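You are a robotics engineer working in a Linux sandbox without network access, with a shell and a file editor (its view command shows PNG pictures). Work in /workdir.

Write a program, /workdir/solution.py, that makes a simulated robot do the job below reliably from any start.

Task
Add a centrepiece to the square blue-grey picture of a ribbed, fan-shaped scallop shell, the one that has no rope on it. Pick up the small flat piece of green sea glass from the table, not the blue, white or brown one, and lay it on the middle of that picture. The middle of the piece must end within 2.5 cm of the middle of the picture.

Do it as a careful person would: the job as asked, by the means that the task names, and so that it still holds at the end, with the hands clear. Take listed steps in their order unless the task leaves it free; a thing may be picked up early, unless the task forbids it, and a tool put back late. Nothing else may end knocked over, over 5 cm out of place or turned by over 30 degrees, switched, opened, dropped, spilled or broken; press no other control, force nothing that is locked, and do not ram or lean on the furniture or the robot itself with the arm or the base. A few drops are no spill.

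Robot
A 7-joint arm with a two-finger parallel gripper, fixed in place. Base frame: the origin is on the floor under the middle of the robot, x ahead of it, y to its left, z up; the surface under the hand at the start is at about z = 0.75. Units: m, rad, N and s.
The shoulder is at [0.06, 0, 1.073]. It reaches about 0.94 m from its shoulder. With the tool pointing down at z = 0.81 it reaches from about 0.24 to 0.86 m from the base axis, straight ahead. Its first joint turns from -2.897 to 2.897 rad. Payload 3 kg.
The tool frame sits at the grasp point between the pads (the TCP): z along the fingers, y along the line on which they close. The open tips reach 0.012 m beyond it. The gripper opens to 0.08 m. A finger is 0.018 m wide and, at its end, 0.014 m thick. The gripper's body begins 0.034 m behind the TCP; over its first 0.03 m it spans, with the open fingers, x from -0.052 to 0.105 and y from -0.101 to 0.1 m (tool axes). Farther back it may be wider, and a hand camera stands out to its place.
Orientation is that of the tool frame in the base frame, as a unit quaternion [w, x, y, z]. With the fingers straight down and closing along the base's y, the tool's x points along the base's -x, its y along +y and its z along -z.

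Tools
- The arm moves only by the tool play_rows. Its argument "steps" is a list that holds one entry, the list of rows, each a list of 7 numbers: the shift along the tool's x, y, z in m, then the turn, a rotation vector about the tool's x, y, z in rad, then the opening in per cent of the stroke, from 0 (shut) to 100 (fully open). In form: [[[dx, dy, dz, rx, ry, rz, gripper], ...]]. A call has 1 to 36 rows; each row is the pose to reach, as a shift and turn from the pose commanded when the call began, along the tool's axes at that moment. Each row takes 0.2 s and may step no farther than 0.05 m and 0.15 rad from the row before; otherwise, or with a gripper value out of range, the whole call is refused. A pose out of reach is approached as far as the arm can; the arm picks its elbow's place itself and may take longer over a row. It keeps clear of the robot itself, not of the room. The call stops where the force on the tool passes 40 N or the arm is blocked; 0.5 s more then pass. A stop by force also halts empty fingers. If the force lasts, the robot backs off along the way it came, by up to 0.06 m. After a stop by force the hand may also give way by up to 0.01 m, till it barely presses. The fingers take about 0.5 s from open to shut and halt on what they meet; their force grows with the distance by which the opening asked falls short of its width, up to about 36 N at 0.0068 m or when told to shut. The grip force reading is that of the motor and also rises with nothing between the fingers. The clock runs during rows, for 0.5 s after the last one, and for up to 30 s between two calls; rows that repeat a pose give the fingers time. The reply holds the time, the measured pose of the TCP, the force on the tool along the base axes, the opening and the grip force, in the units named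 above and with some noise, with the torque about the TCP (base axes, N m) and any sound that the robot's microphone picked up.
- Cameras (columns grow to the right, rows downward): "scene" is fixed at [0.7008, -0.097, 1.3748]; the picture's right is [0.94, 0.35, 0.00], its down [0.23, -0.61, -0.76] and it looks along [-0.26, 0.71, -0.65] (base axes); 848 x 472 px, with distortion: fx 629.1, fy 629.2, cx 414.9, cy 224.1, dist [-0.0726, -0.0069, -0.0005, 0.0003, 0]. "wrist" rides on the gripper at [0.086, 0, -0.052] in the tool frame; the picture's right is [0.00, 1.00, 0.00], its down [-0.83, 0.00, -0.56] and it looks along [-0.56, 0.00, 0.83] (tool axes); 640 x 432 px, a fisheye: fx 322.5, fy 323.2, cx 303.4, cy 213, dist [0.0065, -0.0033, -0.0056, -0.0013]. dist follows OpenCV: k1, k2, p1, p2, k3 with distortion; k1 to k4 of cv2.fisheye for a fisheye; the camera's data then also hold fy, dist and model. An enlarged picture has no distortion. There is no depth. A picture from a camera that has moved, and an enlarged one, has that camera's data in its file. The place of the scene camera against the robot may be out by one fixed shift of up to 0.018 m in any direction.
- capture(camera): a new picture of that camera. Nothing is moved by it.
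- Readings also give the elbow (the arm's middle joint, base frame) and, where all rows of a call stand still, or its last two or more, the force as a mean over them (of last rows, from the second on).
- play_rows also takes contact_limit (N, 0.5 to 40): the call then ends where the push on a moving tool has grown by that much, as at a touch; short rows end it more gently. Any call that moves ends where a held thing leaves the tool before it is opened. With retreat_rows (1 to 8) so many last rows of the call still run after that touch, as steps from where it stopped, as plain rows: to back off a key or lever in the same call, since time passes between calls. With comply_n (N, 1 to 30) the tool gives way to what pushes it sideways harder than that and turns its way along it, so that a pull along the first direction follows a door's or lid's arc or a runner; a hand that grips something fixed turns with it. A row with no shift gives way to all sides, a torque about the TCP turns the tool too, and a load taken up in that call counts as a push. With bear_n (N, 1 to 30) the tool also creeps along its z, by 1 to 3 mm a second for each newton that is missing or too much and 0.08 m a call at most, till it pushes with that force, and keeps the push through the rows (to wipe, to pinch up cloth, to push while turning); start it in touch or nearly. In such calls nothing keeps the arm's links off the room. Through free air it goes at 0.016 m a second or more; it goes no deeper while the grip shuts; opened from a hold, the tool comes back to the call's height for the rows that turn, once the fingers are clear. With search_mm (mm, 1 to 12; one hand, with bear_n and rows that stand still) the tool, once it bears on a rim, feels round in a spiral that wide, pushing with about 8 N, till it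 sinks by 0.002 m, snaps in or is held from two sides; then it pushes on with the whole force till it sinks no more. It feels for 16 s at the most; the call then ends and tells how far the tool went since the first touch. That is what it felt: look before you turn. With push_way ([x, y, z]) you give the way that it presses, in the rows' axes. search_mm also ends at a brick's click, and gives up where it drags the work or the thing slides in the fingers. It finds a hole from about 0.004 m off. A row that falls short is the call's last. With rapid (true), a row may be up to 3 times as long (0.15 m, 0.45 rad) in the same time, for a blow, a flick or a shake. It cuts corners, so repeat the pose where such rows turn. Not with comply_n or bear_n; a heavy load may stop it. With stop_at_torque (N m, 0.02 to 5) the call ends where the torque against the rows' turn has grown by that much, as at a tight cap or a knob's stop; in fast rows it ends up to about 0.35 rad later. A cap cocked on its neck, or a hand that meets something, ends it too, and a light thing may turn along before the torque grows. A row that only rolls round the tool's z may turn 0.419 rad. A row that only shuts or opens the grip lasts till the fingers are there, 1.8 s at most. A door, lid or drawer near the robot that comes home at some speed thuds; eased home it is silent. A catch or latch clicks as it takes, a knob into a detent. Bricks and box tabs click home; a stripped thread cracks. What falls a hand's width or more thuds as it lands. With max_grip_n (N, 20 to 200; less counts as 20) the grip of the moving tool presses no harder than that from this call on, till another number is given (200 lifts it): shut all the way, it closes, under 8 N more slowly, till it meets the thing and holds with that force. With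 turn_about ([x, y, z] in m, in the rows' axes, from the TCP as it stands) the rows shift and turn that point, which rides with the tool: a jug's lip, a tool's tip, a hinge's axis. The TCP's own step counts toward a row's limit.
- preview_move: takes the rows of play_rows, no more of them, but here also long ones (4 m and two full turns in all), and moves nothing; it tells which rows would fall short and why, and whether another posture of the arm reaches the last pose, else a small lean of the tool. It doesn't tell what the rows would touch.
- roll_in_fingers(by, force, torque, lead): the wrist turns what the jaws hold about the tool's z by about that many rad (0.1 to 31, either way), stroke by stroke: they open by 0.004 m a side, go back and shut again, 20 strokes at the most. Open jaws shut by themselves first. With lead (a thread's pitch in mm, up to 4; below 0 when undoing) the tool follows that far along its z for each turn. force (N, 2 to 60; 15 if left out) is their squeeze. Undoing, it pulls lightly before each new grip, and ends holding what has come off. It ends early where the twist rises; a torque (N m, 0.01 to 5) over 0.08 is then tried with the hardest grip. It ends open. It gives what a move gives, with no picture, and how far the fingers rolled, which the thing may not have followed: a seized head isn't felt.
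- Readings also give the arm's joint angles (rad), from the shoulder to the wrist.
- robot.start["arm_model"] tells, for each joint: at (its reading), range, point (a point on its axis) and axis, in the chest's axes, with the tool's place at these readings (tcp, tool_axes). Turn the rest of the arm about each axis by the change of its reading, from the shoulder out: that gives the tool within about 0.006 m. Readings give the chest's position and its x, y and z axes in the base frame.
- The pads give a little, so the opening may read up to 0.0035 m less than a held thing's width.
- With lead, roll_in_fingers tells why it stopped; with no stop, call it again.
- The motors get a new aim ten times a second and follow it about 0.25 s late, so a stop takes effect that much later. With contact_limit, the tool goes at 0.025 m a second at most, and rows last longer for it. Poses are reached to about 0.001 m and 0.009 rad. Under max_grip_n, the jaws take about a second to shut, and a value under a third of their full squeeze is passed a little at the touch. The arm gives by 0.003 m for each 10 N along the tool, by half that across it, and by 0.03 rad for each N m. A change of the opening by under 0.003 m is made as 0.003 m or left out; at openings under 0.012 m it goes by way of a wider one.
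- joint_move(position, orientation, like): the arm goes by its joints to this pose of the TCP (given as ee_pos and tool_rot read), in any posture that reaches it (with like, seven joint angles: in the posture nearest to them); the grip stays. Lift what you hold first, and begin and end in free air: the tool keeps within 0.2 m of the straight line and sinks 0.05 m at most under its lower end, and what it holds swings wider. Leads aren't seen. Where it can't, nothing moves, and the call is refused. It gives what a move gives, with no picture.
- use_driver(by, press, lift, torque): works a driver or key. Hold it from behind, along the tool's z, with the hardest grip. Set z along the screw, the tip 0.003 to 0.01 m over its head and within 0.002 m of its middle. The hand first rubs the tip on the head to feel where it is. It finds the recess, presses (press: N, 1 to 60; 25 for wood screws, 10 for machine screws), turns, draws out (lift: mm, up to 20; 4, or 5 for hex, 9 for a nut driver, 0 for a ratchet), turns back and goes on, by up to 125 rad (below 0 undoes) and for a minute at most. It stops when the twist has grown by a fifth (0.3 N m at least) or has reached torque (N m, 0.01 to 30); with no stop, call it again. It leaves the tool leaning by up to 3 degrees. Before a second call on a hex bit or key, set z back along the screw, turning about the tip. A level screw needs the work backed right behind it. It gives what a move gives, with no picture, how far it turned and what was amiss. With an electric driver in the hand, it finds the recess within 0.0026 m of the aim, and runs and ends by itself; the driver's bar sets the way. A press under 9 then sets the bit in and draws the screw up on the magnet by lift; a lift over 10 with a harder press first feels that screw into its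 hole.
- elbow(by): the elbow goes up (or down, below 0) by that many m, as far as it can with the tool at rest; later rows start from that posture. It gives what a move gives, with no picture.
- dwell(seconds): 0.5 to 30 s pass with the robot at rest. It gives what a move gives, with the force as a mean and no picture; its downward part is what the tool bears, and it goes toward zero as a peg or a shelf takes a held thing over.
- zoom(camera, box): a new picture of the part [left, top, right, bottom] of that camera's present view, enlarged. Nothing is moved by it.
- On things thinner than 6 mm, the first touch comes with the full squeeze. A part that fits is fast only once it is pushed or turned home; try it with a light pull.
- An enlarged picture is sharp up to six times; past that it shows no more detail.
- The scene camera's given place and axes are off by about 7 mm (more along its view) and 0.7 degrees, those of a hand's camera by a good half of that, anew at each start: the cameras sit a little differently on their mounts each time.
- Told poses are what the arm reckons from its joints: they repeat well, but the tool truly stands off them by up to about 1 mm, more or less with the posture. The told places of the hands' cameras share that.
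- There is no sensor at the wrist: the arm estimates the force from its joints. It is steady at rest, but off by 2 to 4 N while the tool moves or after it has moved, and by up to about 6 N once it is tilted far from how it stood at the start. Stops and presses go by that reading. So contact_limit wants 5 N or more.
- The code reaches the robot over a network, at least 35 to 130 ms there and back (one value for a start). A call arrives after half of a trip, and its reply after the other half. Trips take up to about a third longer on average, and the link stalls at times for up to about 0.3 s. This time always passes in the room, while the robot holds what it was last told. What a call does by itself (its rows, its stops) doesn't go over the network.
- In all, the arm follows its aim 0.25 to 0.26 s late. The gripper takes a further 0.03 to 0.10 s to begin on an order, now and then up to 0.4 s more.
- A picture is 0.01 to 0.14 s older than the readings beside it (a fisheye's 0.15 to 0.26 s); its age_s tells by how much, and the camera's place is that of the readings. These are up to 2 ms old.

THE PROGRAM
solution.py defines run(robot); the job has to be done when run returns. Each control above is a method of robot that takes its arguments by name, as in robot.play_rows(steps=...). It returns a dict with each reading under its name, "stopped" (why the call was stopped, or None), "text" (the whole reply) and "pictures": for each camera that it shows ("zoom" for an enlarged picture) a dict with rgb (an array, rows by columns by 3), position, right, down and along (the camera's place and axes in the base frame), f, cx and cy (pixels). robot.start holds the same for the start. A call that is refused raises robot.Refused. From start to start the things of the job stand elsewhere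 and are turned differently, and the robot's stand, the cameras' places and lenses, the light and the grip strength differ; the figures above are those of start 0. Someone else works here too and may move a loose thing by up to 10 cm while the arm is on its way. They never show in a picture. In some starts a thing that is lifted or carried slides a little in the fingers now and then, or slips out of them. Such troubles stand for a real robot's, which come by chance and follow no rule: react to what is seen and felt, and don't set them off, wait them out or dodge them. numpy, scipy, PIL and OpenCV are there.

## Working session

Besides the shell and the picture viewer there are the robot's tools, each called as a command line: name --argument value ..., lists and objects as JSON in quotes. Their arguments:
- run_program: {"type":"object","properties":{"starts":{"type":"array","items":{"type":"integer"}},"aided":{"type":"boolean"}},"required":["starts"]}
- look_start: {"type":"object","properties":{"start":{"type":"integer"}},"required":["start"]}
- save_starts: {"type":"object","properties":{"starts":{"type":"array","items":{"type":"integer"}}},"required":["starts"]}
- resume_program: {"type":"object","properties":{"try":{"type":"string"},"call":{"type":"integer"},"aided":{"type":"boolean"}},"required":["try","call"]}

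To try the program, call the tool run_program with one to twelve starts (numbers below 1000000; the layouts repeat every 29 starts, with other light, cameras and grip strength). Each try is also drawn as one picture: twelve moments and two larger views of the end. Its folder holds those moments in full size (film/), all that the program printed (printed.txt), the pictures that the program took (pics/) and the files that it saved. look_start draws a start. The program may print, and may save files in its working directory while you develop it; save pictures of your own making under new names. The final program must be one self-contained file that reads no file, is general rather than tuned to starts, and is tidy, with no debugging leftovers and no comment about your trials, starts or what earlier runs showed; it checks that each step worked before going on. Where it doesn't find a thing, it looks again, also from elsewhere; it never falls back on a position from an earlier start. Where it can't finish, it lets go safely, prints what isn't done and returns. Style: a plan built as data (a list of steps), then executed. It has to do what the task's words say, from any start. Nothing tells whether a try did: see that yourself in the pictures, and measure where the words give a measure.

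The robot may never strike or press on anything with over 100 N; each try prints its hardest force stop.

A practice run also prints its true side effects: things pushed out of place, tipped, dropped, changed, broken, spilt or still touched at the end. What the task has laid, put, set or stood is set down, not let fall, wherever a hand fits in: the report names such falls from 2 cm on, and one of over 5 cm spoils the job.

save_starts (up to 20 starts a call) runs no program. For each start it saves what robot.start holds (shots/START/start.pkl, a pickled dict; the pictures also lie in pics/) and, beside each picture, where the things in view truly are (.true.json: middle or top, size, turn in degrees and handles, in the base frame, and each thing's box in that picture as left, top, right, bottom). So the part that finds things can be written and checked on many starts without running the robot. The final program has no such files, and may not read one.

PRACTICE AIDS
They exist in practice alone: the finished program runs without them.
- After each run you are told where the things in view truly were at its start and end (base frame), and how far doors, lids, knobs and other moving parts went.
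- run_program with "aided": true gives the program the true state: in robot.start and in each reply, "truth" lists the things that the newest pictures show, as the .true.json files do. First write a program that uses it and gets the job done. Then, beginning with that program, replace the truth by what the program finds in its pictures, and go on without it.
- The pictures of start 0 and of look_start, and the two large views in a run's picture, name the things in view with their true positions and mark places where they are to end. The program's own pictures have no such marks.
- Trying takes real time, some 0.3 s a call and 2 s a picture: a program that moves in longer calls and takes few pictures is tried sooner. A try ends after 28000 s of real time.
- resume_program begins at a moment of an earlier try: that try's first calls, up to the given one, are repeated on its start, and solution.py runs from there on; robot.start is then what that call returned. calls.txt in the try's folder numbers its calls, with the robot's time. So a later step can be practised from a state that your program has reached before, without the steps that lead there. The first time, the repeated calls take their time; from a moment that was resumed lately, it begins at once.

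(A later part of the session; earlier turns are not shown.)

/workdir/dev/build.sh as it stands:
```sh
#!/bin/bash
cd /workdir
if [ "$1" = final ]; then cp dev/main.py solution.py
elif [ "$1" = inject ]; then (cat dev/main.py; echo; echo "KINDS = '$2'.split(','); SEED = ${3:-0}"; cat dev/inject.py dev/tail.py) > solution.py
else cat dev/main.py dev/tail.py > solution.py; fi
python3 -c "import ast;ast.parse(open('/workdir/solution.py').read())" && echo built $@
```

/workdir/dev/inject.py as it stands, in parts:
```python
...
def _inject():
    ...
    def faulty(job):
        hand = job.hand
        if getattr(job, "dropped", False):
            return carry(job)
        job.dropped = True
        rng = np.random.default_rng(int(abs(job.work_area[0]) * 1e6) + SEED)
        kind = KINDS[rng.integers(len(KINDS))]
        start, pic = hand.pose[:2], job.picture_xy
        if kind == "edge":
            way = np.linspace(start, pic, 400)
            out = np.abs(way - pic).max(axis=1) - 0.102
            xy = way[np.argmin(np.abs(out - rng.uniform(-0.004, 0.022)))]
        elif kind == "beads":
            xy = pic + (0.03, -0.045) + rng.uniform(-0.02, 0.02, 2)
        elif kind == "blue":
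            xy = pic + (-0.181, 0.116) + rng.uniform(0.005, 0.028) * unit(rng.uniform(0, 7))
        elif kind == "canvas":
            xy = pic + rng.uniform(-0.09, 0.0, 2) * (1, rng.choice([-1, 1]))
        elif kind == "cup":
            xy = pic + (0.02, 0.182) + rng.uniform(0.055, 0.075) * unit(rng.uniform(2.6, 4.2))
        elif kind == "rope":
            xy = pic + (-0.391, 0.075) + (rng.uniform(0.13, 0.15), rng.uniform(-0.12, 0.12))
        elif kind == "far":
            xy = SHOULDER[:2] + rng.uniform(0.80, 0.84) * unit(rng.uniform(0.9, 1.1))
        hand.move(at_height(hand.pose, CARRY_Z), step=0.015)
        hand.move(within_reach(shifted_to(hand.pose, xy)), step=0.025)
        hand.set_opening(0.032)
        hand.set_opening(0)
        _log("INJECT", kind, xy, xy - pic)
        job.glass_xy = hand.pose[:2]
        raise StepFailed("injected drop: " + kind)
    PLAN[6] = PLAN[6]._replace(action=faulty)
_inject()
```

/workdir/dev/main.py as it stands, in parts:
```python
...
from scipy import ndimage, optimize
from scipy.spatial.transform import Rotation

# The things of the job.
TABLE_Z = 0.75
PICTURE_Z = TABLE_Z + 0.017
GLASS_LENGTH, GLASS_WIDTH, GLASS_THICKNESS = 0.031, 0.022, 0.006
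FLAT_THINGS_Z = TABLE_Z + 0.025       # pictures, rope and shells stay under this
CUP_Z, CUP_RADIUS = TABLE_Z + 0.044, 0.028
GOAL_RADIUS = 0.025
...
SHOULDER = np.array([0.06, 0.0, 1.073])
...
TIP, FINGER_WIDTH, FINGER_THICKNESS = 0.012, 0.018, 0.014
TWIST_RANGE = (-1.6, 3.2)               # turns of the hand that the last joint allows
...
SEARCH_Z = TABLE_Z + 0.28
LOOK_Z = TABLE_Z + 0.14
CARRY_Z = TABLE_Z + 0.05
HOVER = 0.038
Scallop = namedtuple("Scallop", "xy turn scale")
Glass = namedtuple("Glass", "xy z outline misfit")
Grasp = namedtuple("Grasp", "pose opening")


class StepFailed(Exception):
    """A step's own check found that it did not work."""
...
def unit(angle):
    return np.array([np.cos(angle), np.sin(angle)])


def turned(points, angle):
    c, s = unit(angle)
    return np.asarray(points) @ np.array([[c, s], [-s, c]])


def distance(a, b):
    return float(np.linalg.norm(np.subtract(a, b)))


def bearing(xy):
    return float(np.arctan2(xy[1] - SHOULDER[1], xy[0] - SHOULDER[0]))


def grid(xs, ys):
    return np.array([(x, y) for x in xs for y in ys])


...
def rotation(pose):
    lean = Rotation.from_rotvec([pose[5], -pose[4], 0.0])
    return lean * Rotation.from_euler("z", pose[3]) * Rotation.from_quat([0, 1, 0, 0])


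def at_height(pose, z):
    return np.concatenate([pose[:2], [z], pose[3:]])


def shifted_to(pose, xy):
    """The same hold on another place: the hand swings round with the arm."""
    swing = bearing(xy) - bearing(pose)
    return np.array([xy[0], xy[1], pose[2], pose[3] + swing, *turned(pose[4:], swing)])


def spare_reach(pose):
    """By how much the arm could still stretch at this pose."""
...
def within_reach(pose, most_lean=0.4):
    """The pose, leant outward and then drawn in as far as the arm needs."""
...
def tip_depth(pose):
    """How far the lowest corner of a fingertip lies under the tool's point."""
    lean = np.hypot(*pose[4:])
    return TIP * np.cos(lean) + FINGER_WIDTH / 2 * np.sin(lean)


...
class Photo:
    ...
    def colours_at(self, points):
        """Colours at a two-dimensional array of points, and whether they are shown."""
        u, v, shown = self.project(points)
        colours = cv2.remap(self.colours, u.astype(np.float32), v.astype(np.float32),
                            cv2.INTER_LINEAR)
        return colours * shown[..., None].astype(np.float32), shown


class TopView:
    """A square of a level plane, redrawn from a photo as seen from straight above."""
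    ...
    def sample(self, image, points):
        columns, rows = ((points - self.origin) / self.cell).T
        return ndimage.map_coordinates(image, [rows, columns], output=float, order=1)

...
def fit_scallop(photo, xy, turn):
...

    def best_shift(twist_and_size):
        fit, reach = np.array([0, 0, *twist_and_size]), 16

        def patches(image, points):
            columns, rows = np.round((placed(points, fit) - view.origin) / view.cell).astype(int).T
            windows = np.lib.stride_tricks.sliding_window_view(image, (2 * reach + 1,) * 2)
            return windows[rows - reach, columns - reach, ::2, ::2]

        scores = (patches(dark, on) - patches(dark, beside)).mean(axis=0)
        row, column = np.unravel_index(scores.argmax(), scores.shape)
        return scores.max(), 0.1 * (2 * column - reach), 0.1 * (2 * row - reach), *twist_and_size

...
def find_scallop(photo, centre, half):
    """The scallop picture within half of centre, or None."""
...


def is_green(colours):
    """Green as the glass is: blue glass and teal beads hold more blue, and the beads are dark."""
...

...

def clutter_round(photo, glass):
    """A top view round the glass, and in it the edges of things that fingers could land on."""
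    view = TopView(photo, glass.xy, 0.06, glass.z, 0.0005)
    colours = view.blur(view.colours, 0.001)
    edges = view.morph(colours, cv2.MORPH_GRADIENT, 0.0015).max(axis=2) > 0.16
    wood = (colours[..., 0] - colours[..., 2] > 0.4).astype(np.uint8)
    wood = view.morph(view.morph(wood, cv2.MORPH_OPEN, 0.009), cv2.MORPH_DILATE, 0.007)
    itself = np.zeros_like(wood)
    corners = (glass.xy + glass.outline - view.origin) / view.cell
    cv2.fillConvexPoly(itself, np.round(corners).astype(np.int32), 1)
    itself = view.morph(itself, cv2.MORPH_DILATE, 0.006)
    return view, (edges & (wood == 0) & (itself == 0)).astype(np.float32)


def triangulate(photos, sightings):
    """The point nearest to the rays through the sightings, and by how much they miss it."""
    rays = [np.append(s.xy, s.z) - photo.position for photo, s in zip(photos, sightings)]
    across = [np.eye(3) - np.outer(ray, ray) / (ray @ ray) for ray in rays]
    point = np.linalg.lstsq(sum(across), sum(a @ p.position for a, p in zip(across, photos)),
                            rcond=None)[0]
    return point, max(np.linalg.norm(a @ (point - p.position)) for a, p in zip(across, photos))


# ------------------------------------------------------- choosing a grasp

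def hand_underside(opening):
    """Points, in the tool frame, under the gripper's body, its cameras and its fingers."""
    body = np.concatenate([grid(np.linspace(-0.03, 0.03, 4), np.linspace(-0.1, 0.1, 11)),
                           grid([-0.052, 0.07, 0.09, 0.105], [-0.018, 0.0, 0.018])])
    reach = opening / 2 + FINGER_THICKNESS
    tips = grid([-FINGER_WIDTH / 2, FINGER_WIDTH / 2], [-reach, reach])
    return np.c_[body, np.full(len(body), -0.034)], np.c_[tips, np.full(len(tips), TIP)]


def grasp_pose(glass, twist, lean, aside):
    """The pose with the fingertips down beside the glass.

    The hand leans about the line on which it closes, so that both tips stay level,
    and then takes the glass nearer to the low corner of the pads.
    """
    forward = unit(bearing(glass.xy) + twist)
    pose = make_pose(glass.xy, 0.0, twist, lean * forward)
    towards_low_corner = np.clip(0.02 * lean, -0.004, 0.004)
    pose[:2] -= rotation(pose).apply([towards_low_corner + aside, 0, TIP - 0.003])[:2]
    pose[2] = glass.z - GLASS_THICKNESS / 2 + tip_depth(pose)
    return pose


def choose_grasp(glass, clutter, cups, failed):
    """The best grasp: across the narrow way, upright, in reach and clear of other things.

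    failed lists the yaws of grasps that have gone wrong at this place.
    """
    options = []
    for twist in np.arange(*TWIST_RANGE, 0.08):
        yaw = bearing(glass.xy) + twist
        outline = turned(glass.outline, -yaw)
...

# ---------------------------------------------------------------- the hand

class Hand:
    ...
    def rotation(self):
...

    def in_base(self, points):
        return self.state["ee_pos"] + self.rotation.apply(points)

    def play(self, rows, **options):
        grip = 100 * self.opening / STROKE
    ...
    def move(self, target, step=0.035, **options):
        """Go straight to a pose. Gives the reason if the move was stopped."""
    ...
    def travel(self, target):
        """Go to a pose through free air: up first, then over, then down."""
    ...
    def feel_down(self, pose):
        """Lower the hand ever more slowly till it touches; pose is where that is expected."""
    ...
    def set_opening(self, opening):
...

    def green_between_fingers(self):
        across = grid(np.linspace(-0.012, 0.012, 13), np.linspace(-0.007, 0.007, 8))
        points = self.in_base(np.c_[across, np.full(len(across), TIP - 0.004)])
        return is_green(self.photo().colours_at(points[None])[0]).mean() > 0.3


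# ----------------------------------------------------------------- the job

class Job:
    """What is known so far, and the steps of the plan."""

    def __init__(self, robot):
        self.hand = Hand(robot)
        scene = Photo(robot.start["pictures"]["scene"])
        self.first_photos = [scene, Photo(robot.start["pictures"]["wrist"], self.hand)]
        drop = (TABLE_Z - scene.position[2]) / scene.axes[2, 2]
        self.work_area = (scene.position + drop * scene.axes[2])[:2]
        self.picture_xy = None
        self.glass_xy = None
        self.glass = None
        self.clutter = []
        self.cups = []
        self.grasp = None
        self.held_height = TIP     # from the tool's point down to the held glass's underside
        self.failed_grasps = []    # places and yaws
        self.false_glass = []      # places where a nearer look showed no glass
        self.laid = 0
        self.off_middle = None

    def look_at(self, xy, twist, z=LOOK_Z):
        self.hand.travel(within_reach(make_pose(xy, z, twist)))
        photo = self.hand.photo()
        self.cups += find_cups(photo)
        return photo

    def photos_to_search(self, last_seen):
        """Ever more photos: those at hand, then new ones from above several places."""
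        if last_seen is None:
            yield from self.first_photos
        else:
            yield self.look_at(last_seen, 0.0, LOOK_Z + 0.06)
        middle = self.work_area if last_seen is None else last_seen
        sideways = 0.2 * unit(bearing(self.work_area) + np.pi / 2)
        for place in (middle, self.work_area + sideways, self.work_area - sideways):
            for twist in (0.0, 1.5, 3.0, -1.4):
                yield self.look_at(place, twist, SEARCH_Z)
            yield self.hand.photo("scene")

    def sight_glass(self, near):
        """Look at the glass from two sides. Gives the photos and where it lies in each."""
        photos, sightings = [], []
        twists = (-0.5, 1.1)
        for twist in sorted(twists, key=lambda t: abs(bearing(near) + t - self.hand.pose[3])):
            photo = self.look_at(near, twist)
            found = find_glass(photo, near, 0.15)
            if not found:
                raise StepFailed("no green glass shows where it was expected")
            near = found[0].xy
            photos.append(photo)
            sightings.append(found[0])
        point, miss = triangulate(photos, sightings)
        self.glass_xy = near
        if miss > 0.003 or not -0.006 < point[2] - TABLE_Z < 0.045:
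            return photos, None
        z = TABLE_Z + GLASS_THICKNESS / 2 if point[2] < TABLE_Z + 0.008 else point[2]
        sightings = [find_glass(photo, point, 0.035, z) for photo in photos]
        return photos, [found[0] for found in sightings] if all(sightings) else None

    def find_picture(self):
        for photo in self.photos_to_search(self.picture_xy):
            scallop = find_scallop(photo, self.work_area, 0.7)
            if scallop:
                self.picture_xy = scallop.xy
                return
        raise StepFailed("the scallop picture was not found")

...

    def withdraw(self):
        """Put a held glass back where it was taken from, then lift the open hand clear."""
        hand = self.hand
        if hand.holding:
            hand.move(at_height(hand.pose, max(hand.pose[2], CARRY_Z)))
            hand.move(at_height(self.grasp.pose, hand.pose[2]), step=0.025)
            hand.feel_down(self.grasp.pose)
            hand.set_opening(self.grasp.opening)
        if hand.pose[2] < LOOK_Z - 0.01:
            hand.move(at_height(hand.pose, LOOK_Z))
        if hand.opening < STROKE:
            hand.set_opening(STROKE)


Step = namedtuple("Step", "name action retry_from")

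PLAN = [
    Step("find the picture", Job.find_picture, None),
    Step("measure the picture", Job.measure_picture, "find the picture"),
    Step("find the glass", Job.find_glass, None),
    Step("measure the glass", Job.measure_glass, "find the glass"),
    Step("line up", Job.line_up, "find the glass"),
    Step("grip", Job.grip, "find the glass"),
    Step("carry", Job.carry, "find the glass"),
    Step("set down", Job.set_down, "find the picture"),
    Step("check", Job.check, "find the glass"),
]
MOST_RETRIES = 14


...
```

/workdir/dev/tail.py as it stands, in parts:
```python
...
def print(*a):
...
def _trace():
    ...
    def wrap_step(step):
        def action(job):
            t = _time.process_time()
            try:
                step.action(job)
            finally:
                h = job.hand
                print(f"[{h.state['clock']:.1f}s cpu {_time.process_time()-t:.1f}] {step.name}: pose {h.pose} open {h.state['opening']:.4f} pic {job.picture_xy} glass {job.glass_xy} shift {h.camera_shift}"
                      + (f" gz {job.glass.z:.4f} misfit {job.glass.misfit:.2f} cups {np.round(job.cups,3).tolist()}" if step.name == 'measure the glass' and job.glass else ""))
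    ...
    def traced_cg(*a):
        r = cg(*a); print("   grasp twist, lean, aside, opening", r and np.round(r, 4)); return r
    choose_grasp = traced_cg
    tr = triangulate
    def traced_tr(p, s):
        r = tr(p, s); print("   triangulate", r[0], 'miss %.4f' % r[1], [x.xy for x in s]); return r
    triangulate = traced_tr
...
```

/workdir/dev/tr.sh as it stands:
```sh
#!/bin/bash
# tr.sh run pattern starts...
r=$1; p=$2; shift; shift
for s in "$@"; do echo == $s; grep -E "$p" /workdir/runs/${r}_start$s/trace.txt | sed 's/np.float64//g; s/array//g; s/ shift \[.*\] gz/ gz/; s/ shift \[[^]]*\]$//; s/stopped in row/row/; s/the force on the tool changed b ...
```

View /workdir/dev/a.png

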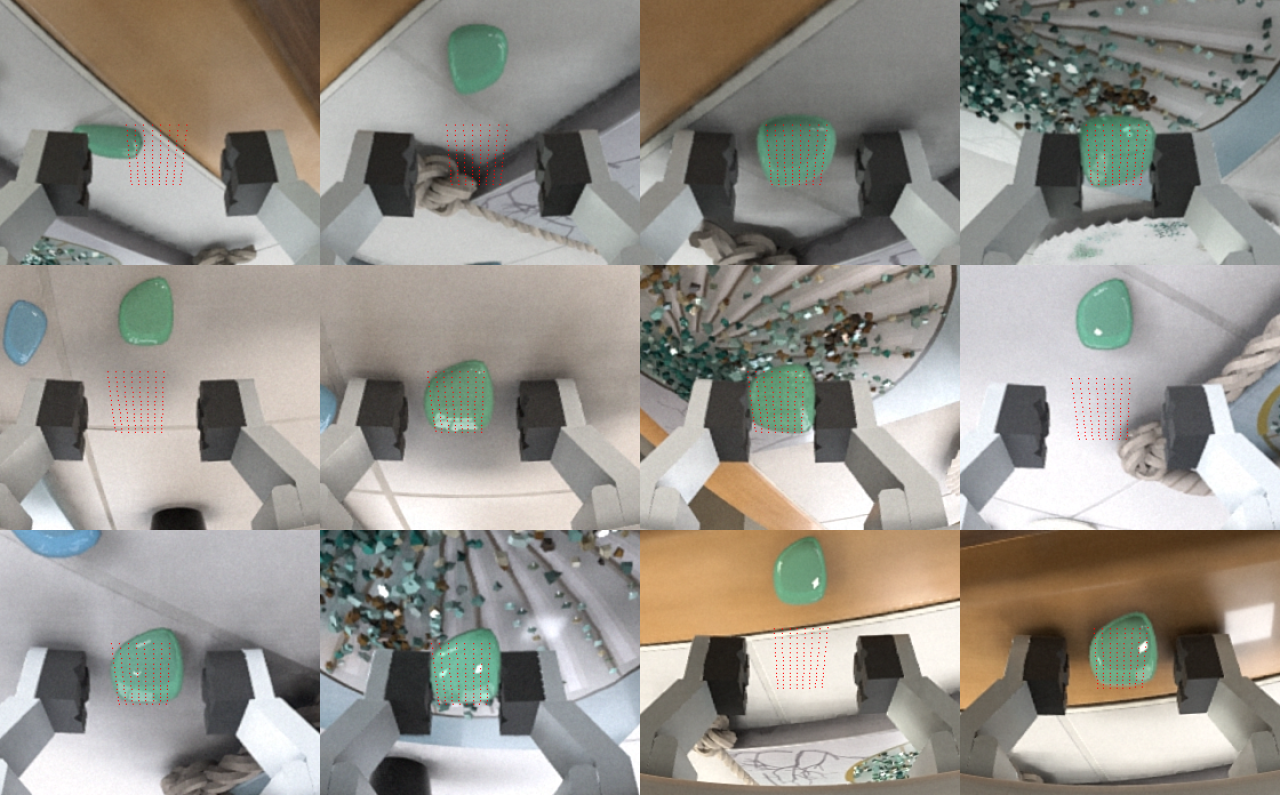

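```bash
cd /workdir && python3 - <<'EOF'
s=open('dev/main.py').read()
def between(a,b): return s[s.index(a):s.index(b)]
def rep(old,new):
    global s
    assert s.count(old)==1,(s.count(old),old)
    s=s.replace(old,new)

rep("PICTURE_Z = TABLE_Z + 0.017\n","PICTURE_Z, PICTURE_SIDE = TABLE_Z + 0.017, 0.204\n")
rep('Grasp = namedtuple("Grasp", "pose opening")\n','''Look = namedtuple("Look", "photo glass")
Grasp = namedtuple("Grasp", "pose opening")
Obstacles = namedtuple("Obstacles", "clutter cups picture")
''')
s=s.replace("twist_and_size","turn_and_size")

rep(between("def clutter_round(photo, glass):","    view = TopView(photo, glass.xy, 0.06"),
'''def clutter_round(photo, glass):
    """A top view round the glass, and in it the edges of things that fingers could land on."""
''')
rep(between("def triangulate(photos, sightings):","# ------------------------------------------------------- choosing a grasp"),
'''def triangulate(looks):
    """The point nearest to the rays through the glass, and by how much they miss it."""
    eyes = [photo.position for photo, _ in looks]
    rays = [np.append(glass.xy, glass.z) - photo.position for photo, glass in looks]
    across = [np.eye(3) - np.outer(ray, ray) / (ray @ ray) for ray in rays]
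    point = np.linalg.lstsq(sum(across), sum(a @ eye for a, eye in zip(across, eyes)),
                            rcond=None)[0]
    return point, max(np.linalg.norm(a @ (point - eye)) for a, eye in zip(across, eyes))


def agreed_looks(looks):
    """The looks with the glass found anew at its true height, or None if they disagree."""
    point, miss = triangulate(looks)
    if miss > 0.003 or not -0.006 < point[2] - TABLE_Z < 0.045:
        return None
    z = TABLE_Z + GLASS_THICKNESS / 2 if point[2] < TABLE_Z + GLASS_THICKNESS else point[2]
    found = [find_glass(photo, point, 0.035, z) for photo, _ in looks]
    return [Look(look.photo, best[0]) for look, best in zip(looks, found)] if all(found) else None


''')

rep(between("def hand_underside(opening):","def grasp_pose("),'''BODY_UNDERSIDE = np.array(
    [(x, y, -0.034) for x in np.linspace(-0.03, 0.03, 4) for y in np.linspace(-0.1, 0.1, 11)]
    + [(x, y, -0.034) for x in (-0.052, 0.07, 0.09, 0.105) for y in (-0.018, 0.0, 0.018)])


''')
rep(between("def choose_grasp(","# ---------------------------------------------------------------- the hand"),'''def risk_of_touching(grasp, glass, obstacles):
    """A cost that grows as the fingers or the gripper's body come near other things."""
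    position, axes = grasp.pose[:3], rotation(grasp.pose).as_matrix()
    half_x, half_y = FINGER_WIDTH / 2, grasp.opening / 2 + FINGER_THICKNESS + 0.001
    swept = grid(np.linspace(-half_x, half_x, 9), np.linspace(-half_y, half_y, 41))
    swept = position + np.c_[swept, np.full(len(swept), TIP)] @ axes.T
    body = position + BODY_UNDERSIDE @ axes.T
    if body[:, 2].min() < FLAT_THINGS_Z:
        return np.inf
    cluttered = min(view.sample(edges, swept[:, :2]).mean() for view, edges in obstacles.clutter)
    risk = min(2.5, 40 * cluttered) + 3 * cluttered
    if glass.z < PICTURE_Z:
        picture = obstacles.picture
        from_middle = np.abs(turned(swept[:, :2] - picture.xy, -picture.turn)).max(axis=1).min()
        risk += 500 * max(0.0, PICTURE_SIDE / 2 + 0.003 - from_middle)
    if obstacles.cups:
        points = np.concatenate([body, swept[::8]])
        over_cup = cdist(points[:, :2], obstacles.cups).min(axis=1) < CUP_RADIUS + 0.012
        risk += 300 * np.max(over_cup * np.clip(CUP_Z + 0.004 - points[:, 2], 0, 0.01))
    return risk


def choose_grasp(glass, obstacles, failed):
    """The best grasp: across the narrow way, upright, in reach and clear of other things.

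    It keeps away from the failed grasps. Gives None if the glass is out of reach.
    """
    best, lowest_cost = None, np.inf
    for twist in np.arange(*TWIST_RANGE, 0.08):
        width = np.ptp(turned(glass.outline, -bearing(glass.xy) - twist)[:, 1])
        for lean in np.sign(np.cos(twist)) * np.arange(0, 0.46, 0.05):
            for aside in np.linspace(-0.0075, 0.0075, 7) if lean == 0 else [0.0]:
                grasp = Grasp(grasp_pose(glass, twist, lean, aside), width + 0.012)
                spare = spare_reach(grasp.pose)
                if spare < 0.002:
                    break
                cost = (abs(width - GLASS_WIDTH) / 0.009 + 0.08 * abs(twist - 0.3) + 4 * abs(lean)
                        + (aside / 0.008) ** 2 + 80 * max(0.0, 0.014 - spare)
                        + sum(likeness(grasp, other) for other in failed)
                        + risk_of_touching(grasp, glass, obstacles))
                if cost < lowest_cost:
                    best, lowest_cost = grasp, cost
            if spare > 0.014:
                break
    return best


def likeness(grasp, other):
    """From 0 to 1.6: how alike two grasps are in their place and their line of closing."""
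    apart = distance(grasp.pose[:2], other.pose[:2])
    return np.cos(grasp.pose[3] - other.pose[3]) ** 8 * ((apart < 0.015) + 0.6 * (apart < 0.002))


''')
rep("from scipy.spatial.transform import Rotation\n","from scipy.spatial.distance import cdist\nfrom scipy.spatial.transform import Rotation\n")

rep(between("    def green_between_fingers(self):","# ----------------------------------------------------------------- the job"),'''    def green_between_fingers(self):
        photo = self.photo()
        photo.fingers = None
        between = grid(np.linspace(-0.014, 0.014, 15), np.linspace(-0.007, 0.007, 8))
        points = self.state["ee_pos"] + self.rotation.apply(
            np.c_[between, np.full(len(between), TIP - 0.004)])
        return is_green(photo.colours_at(points[None])[0]).mean() > 0.25


''')
rep('''    def in_base(self, points):
        return self.state["ee_pos"] + self.rotation.apply(points)

''','')

rep(between("        self.picture_xy = None\n","    def look_at("),'''        self.picture = None
        self.glass = None
        self.clutter = []
        self.cups = []
        self.grasp = None
        self.held_height = TIP     # from the tool's point down to the held glass's underside
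        self.failed_grasps = []
        self.false_glass = []      # places where nearer looks showed no glass
        self.lost_from_view = []   # places where the lowered hand's camera showed no glass
        self.times_laid = 0
        self.off_middle = None

''')
rep(between("    def photos_to_search(","    def withdraw(self):"),'''    def photos_to_search(self, last_seen):
        """Ever more photos: those at hand, then new ones from above several places."""
        if last_seen is None:
            yield from self.first_photos
        else:
            yield self.look_at(last_seen.xy, 0.0, LOOK_Z + 0.06)
        middle = self.work_area if last_seen is None else last_seen.xy
        sideways = 0.2 * unit(bearing(self.work_area) + np.pi / 2)
        for place in (middle, self.work_area + sideways, self.work_area - sideways):
            for twist in (0.0, 1.5, 3.0, -1.4):
                yield self.look_at(place, twist, SEARCH_Z)
            yield self.hand.photo("scene")

    def sight_glass(self, near):
        """Look at the glass from side after side. Gives two looks that agree, or None."""
        twists = sorted((-0.5, 1.1), key=lambda t: abs(bearing(near) + t - self.hand.pose[3]))
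        earlier_looks = []
        for twist in twists + [0.3, -1.3, 1.9, 2.7]:
            photo = self.look_at(near, twist)
            for glass in find_glass(photo, near, 0.15)[:1]:
                for earlier in earlier_looks:
                    looks = agreed_looks([earlier, Look(photo, glass)])
                    if looks:
                        return looks
                earlier_looks.insert(0, Look(photo, glass))
                near = glass.xy
        return None

    def glass_is_hidden(self):
        """It went from view as the hand came down, yet was then measured at the same place."""
        return any(distance(self.glass.xy, xy) < 0.004 for xy in self.lost_from_view)

    def find_picture(self):
        for photo in self.photos_to_search(self.picture):
            scallop = find_scallop(photo, self.work_area, 0.7)
            if scallop:
                self.picture = scallop
                return
        raise StepFailed("the scallop picture was not found")

    def measure_picture(self):
        """Looks from three sides give the picture's middle and how the camera truly sits."""
        equations, places, rises, turns = [], [], [], []
        near = self.picture.xy
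        for twist in (-0.9, 0.3, 1.5, 2.3, -0.3, 0.9):
            photo = self.look_at(near, twist, LOOK_Z + 0.02)
            scallop = find_scallop(photo, near, 0.1)
            if scallop:
                foot, height = photo.position[:2], photo.position[2] - PICTURE_Z
                near = foot + (scallop.xy - foot) / scallop.scale
                equations.append(np.c_[np.eye(2), -self.hand.rotation.as_matrix()[:2, :2]])
                places.append(near)
                rises.append(height * (1 / scallop.scale - 1))
                turns.append(unit(scallop.turn))
            if len(places) == 3:
                break
        else:
            raise StepFailed("the scallop picture does not show from near by")
        equations, places = np.concatenate(equations), np.concatenate(places)
        solution = np.linalg.lstsq(equations, places, rcond=None)[0]
        if np.abs(equations @ solution - places).max() > 0.003:
            raise StepFailed("the looks at the picture do not agree")
        self.picture = Scallop(solution[:2], np.arctan2(*np.sum(turns, axis=0)[::-1]), 1.0)
        self.hand.camera_shift += np.append(solution[2:], -np.mean(rises))

    def find_glass(self):
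        for photo in self.photos_to_search(self.glass):
            for glass in find_glass(photo, self.work_area, 0.7):
                in_reach = distance(glass.xy, SHOULDER[:2]) < 0.92
                if in_reach and sum(distance(glass.xy, xy) < 0.04 for xy in self.false_glass) < 2:
                    self.glass = glass
                    return
        raise StepFailed("the green sea glass was not found")

    def measure_glass(self):
        looks = self.sight_glass(self.glass.xy)
        if not looks:
            self.false_glass.append(self.glass.xy)
            raise StepFailed("nearer looks do not show the glass where it was expected")
        self.glass = looks[0].glass._replace(
            xy=np.mean([look.glass.xy for look in looks], axis=0),
            outline=np.concatenate([look.glass.outline for look in looks]))
        self.clutter = [clutter_round(*look) for look in looks]

    def line_up(self):
        """Hover over the glass and see that it still lies as it was measured."""
        obstacles = Obstacles(self.clutter, self.cups, self.picture)
        self.grasp = choose_grasp(self.glass, obstacles, self.failed_grasps)
        if self.grasp is None:
            raise StepFailed("the glass lies out of reach")
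        self.hand.set_opening(self.grasp.opening)
        self.hand.travel(at_height(self.grasp.pose, self.grasp.pose[2] + HOVER))
        found = find_glass(self.hand.photo(), self.glass.xy, 0.15, self.glass.z)
        if found and distance(found[0].xy, self.glass.xy) > 0.012:
            self.glass = found[0]
            raise StepFailed("the glass has been moved")
        in_place = found and distance(found[0].xy, self.glass.xy) < 0.004
        if not in_place and not self.glass_is_hidden():
            self.lost_from_view.append(self.glass.xy)
            raise StepFailed("the glass does not show where it was measured")

    def reach_down(self):
        hand, pose = self.hand, self.grasp.pose
        hand.feel_down(pose)
        on_table = self.glass.z < TABLE_Z + GLASS_THICKNESS
        if hand.pose[2] > pose[2] + (0.004 if on_table else 0.007):
            self.failed_grasps.append(self.grasp)
            raise StepFailed("the fingers met something before they were down")
        if not self.glass_is_hidden() and not hand.green_between_fingers():
            self.lost_from_view.append(self.glass.xy)
            raise StepFailed("the glass does not show between the fingers")

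    def pick_up(self):
        hand, pose = self.hand, self.grasp.pose
        hand.set_opening(0)
        self.held_height = tip_depth(pose) + max(0.0, hand.pose[2] - pose[2])
        if not GLASS_THICKNESS < hand.state["opening"] < 1.15 * GLASS_LENGTH:
            hand.set_opening(self.grasp.opening)
        else:
            hand.move(at_height(hand.pose, max(CARRY_Z, hand.pose[2] + 0.015)), step=0.015)
        if not hand.holding or not hand.green_between_fingers():
            self.failed_grasps.append(self.grasp)
            raise StepFailed("the fingers do not hold the glass")

    def carry_to(self, xy, z=CARRY_Z):
        """Carry the glass low over the table to a place, or higher where a cup is in the way.

        Gives the pose at which the glass would rest on the picture there.
        """
        hand = self.hand
        way = np.linspace(hand.pose[:2], xy, 30)
        if self.cups and cdist(way, self.cups).min() < CUP_RADIUS + 0.035:
            z = max(z, CUP_Z + TIP + 0.003)
        z = max(z, hand.pose[2])
        under_tool = hand.rotation.apply([0, 0, TIP - 0.003])[:2]
        target = at_height(shifted_to(hand.pose, xy - under_tool), PICTURE_Z + self.held_height)
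        target = within_reach(target, most_lean=0.3)
        stopped = None
        if hand.pose[2] < z - 0.003:
            stopped = hand.move(at_height(hand.pose, z), step=0.015)
        if not stopped and hand.holding:
            stopped = hand.move(at_height(target, z), step=0.025)
        self.glass = self.glass._replace(xy=hand.pose[:2])
        if not hand.holding:
            raise StepFailed("the glass slipped out of the fingers")
        if stopped:
            raise StepFailed(f"the arm was stopped while carrying ({stopped})")
        return target

    def carry(self):
        """Bring the glass over the picture's middle, as the hand's camera now sees it."""
        for z in (CARRY_Z, CARRY_Z, CARRY_Z + 0.03, LOOK_Z, LOOK_Z):
            self.carry_to(self.picture.xy, z)
            scallop = find_scallop(self.hand.photo(), self.picture.xy, 0.15)
            if scallop:
                moved = distance(scallop.xy, self.picture.xy) > 0.005
                self.picture = scallop
                if not moved:
                    return
        raise StepFailed("the scallop picture is not under the hand")

    def set_down(self):
        """Lower the glass till it rests on the picture, and only then let go."""
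        hand = self.hand
        pose = self.carry_to(self.picture.xy)
        hand.feel_down(at_height(pose, pose[2] + 0.002))
        if not hand.holding:
            raise StepFailed("the glass slipped out of the fingers")
        if hand.pose[2] > pose[2] + 0.016:
            raise StepFailed("the hand met something above the picture")
        hand.set_opening(hand.state["opening"] + 0.014)
        self.times_laid += 1

    def check(self):
        """Measure, with the hand clear, how far the glass lies from the picture's middle."""
        offsets = []
        for photo, glass in self.sight_glass(self.picture.xy) or []:
            scallop = find_scallop(photo, self.picture.xy, 0.15)
            if scallop:
                self.picture = scallop
                offsets.append(distance(glass.xy, scallop.xy))
        if not offsets:
            raise StepFailed("the glass could not be measured against the picture")
        self.off_middle = float(np.mean(offsets))
        if self.off_middle > (0.6 if self.times_laid < 3 else 0.9) * GOAL_RADIUS:
            raise StepFailed(f"the glass lies {100 * self.off_middle:.1f} cm off the middle")

''')
rep(between("PLAN = [","MOST_RETRIES = 14"),'''PLAN = [
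    Step("find the picture", Job.find_picture, None),
    Step("measure the picture", Job.measure_picture, "find the picture"),
    Step("find the glass", Job.find_glass, None),
    Step("measure the glass", Job.measure_glass, "find the glass"),
    Step("line up", Job.line_up, "find the glass"),
    Step("reach down", Job.reach_down, "find the glass"),
    Step("pick up", Job.pick_up, "find the glass"),
    Step("carry", Job.carry, "find the picture"),
    Step("set down", Job.set_down, "find the picture"),
    Step("check", Job.check, "find the picture"),
]
''')
open('dev/main.py','w').write(s)

t=open('dev/tail.py').read()
t=t.replace("pic {job.picture_xy} glass {job.glass_xy}","pic {job.picture and job.picture.xy} glass {job.glass and job.glass.xy}")
t=t.replace('''print("   grasp twist, lean, aside, opening", r and np.round(r, 4))''','''print("   grasp", r, r and ('twist %.2f aside' % (r.pose[3]-bearing(r.pose)), r.pose[:2]-a[0].xy))''')
t=t.replace("def traced_tr(p, s):","def traced_tr(l):").replace("r = tr(p, s)","r = tr(l)").replace("[x.xy for x in s]","[(x.glass.xy, round(x.glass.misfit,2)) for x in l]")
open('dev/tail.py','w').write(t)
t=open('dev/inject.py').read()
t=t.replace("job.picture_xy","job.picture.xy").replace("job.glass_xy = hand.pose[:2]","job.glass = job.glass._replace(xy=hand.pose[:2])").replace("PLAN[6] = PLAN[6]","PLAN[7] = PLAN[7]")
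t=t.replace("        hand.move(at_height(hand.pose, CARRY_Z), step=0.015)\n","")
open('dev/inject.py','w').write(t)
EOF
dev/build.sh inject edge 1; sed -i "s/'INJ|/'INJ|/" dev/tr.sh
```

```text
built inject edge 1
```

resume_program --try "010_start2" --call 41

```text
start 2: the program crashed; ended at 56 s after 0 calls; force stops 0; side effects: none; picture: runs/011_start2/film.png
truly, at the start (base frame, m): green sea glass middle [0.468, 0.45, 0.753], turned -134.0 degrees; scallop canvas top [0.612, 0.435, 0.767], turned -180.0 degrees; blue sea glass middle [0.431, 0.55, 0.753], turned -180.0 degrees; nautilus picture middle [0.221, 0.509, 0.761], turned -177.0 degrees; scallop canvas middle [0.612, 0.435, 0.761], turned -180.0 degrees; hanging rope middle [0.288, 0.622, 0.772]; rope knot middle [0.227, 0.609, 0.78], turned 180.0 degrees
truly, at the end (base frame, m): green sea glass middle [0.503, 0.481, 0.758], turned -97.0 degrees; scallop canvas top [0.612, 0.435, 0.767], turned -180.0 degrees; scallop canvas middle [0.612, 0.435, 0.761], turned -180.0 degrees; blue sea glass middle [0.431, 0.55, 0.753], turned -180.0 degrees; black cup middle [0.632, 0.617, 0.772], turned -180.0 degrees; hanging rope middle [0.288, 0.622, 0.772]; nautilus picture middle [0.221, 0.509, 0.761], turned -177.0 degrees; rope knot middle [0.227, 0.609, 0.78], turned 180.0 degrees; auger shell middle [0.402, 0.784, 0.757], turned -160.0 degrees; paper plate middle [0.831, 0.598, 0.758], turned -180.0 degrees; white scallop shell middle [0.505, 0.81, 0.756], turned 150.0 degrees; teaspoon middle [0.685, 0.785, 0.757], turned -30.0 degrees; pink scallop shell middle [0.58, 0.825, 0.756], turned -165.0 degrees; hanging rope middle [0.179, 0.653, 0.76]; brown cockle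 shell middle [0.44, 0.855, 0.757], turned -130.0 degrees; sand dollar middle [0.285, 0.8, 0.754], turned -180.0 degrees
Traceback (most recent call last):
  File "solution.py", line 819, in run
    job = Job(robot)
  File "solution.py", line 578, in __init__
    scene = Photo(robot.start["pictures"]["scene"])
                  ~~~~~~~~~~~~~~~~~~~~~~~^^^^^^^^^
KeyError: 'scene'
```

```bash
cd /workdir && cat >> dev/tail.py <<'EOF'

_run = run


def run(robot):
    for cam in ("scene", "wrist"):
        if cam not in robot.start["pictures"]:
            robot.start["pictures"][cam] = robot.capture(camera=cam)["pictures"][cam]
    _run(robot)
EOF
dev/build.sh
```

```text
built
```

resume_program --try "010_start2" --call 41

```text
start 2: the program ran to its end; ended at 109 s after 37 calls; force stops 0; side effects: none; picture: runs/012_start2/film.png
truly, at the start (base frame, m): green sea glass middle [0.468, 0.45, 0.753], turned -134.0 degrees; scallop canvas top [0.612, 0.435, 0.767], turned -180.0 degrees; blue sea glass middle [0.431, 0.55, 0.753], turned -180.0 degrees; nautilus picture middle [0.221, 0.509, 0.761], turned -177.0 degrees; scallop canvas middle [0.612, 0.435, 0.761], turned -180.0 degrees; hanging rope middle [0.288, 0.622, 0.772]; rope knot middle [0.227, 0.609, 0.78], turned 180.0 degrees
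truly, at the end (base frame, m): green sea glass middle [0.616, 0.434, 0.773], turned -115.0 degrees; scallop canvas top [0.612, 0.434, 0.767], turned -179.0 degrees; scallop canvas middle [0.612, 0.434, 0.761], turned -179.0 degrees; black cup middle [0.632, 0.617, 0.772], turned -180.0 degrees; blue sea glass middle [0.431, 0.55, 0.753], turned -180.0 degrees; paper plate middle [0.831, 0.598, 0.758], turned -180.0 degrees; teaspoon middle [0.685, 0.785, 0.757], turned -30.0 degrees; bamboo skewer middle [1.0, 0.48, 0.762], turned -124.0 degrees; hanging rope middle [0.288, 0.622, 0.772]; black brush middle [0.752, 0.805, 0.755], turned -41.0 degrees; pink scallop shell middle [0.58, 0.825, 0.756], turned -165.0 degrees; white scallop shell middle [0.505, 0.81, 0.756], turned 150.0 degrees; crushed glass jar lid middle [1.007, 0.633, 0.865], turned -172.0 degrees; nautilus picture middle [0.221, 0.509, 0.761], turned -177.0 degrees; crushed glass jar middle [1.007, 0.633, 0.809], turned -172.0 degrees; auger shell middle [0.402, 0.784, 0.757], turned -160.0 degrees
Done: the green sea glass lies 0.6 cm from the middle of the scallop picture.
```

```bash
cd /workdir && dev/tr.sh 012 'INJ|triang|play.*row|grasp|>>>|glass:|pick|down' 2 | cut -c1-220; dev/build.sh inject edge 1
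```

```text
== 2
[66.7s cpu 0.4] find the glass: pose [ 0.6156  0.4439  0.9092  2.1723 -0.0009 -0.0018] open 0.0800 pic [0.6124 0.4344] glass [0.5088 0.4909]
   triangulate [0.5037 0.4825 0.7579] miss 0.0000 [(([0.5059, 0.4831]), (0.3)), (([0.5047, 0.4847]), (0.58))]
[75.0s cpu 0.4] measure the glass: pose [0.5052 0.4829 0.8902 1.1189 0.     0.    ] open 0.0800 pic [0.6124 0.4344] glass [0.5037 0.4824] gz 0.7579 misfit 0.33 cups [[0.642, 0.618], [0.648, 0.615], [0
   grasp Grasp(pose=([0.4962, 0.4822, 0.7669, 0.0271, 0.    , 0.    ]), opening=(0.04487944162420077)) ('twist -0.81 aside', ([-0.0075, -0.0002]))
[88.3s cpu 0.0] reach down: pose [0.4961 0.4826 0.7623 0.024  0.004  0.    ] open 0.0450 pic [0.6124 0.4344] glass [0.5037 0.4824]
[90.8s cpu 0.0] pick up: pose [0.4962 0.4825 0.7993 0.024  0.004  0.    ] open 0.0276 pic [0.6124 0.4344] glass [0.5037 0.4824]
   play 15 {'contact_limit': 6} -> row 10: touch z 0.7820 F [ 0.2 -1.8  2.3]
[100.9s cpu 0.0] set down: pose [ 0.6104  0.4347  0.7822 -0.1401  0.0038 -0.0023] open 0.0414 pic [0.6107 0.4344] glass [0.6107 0.4344]
   triangulate [0.6181 0.436  0.7712] miss 0.0004 [(([0.6284, 0.4377]), (0.37)), (([0.615 , 0.4459]), (0.2))]
>>> Done: the green sea glass lies 0.6 cm from the middle of the scallop picture.
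built inject edge 1
```

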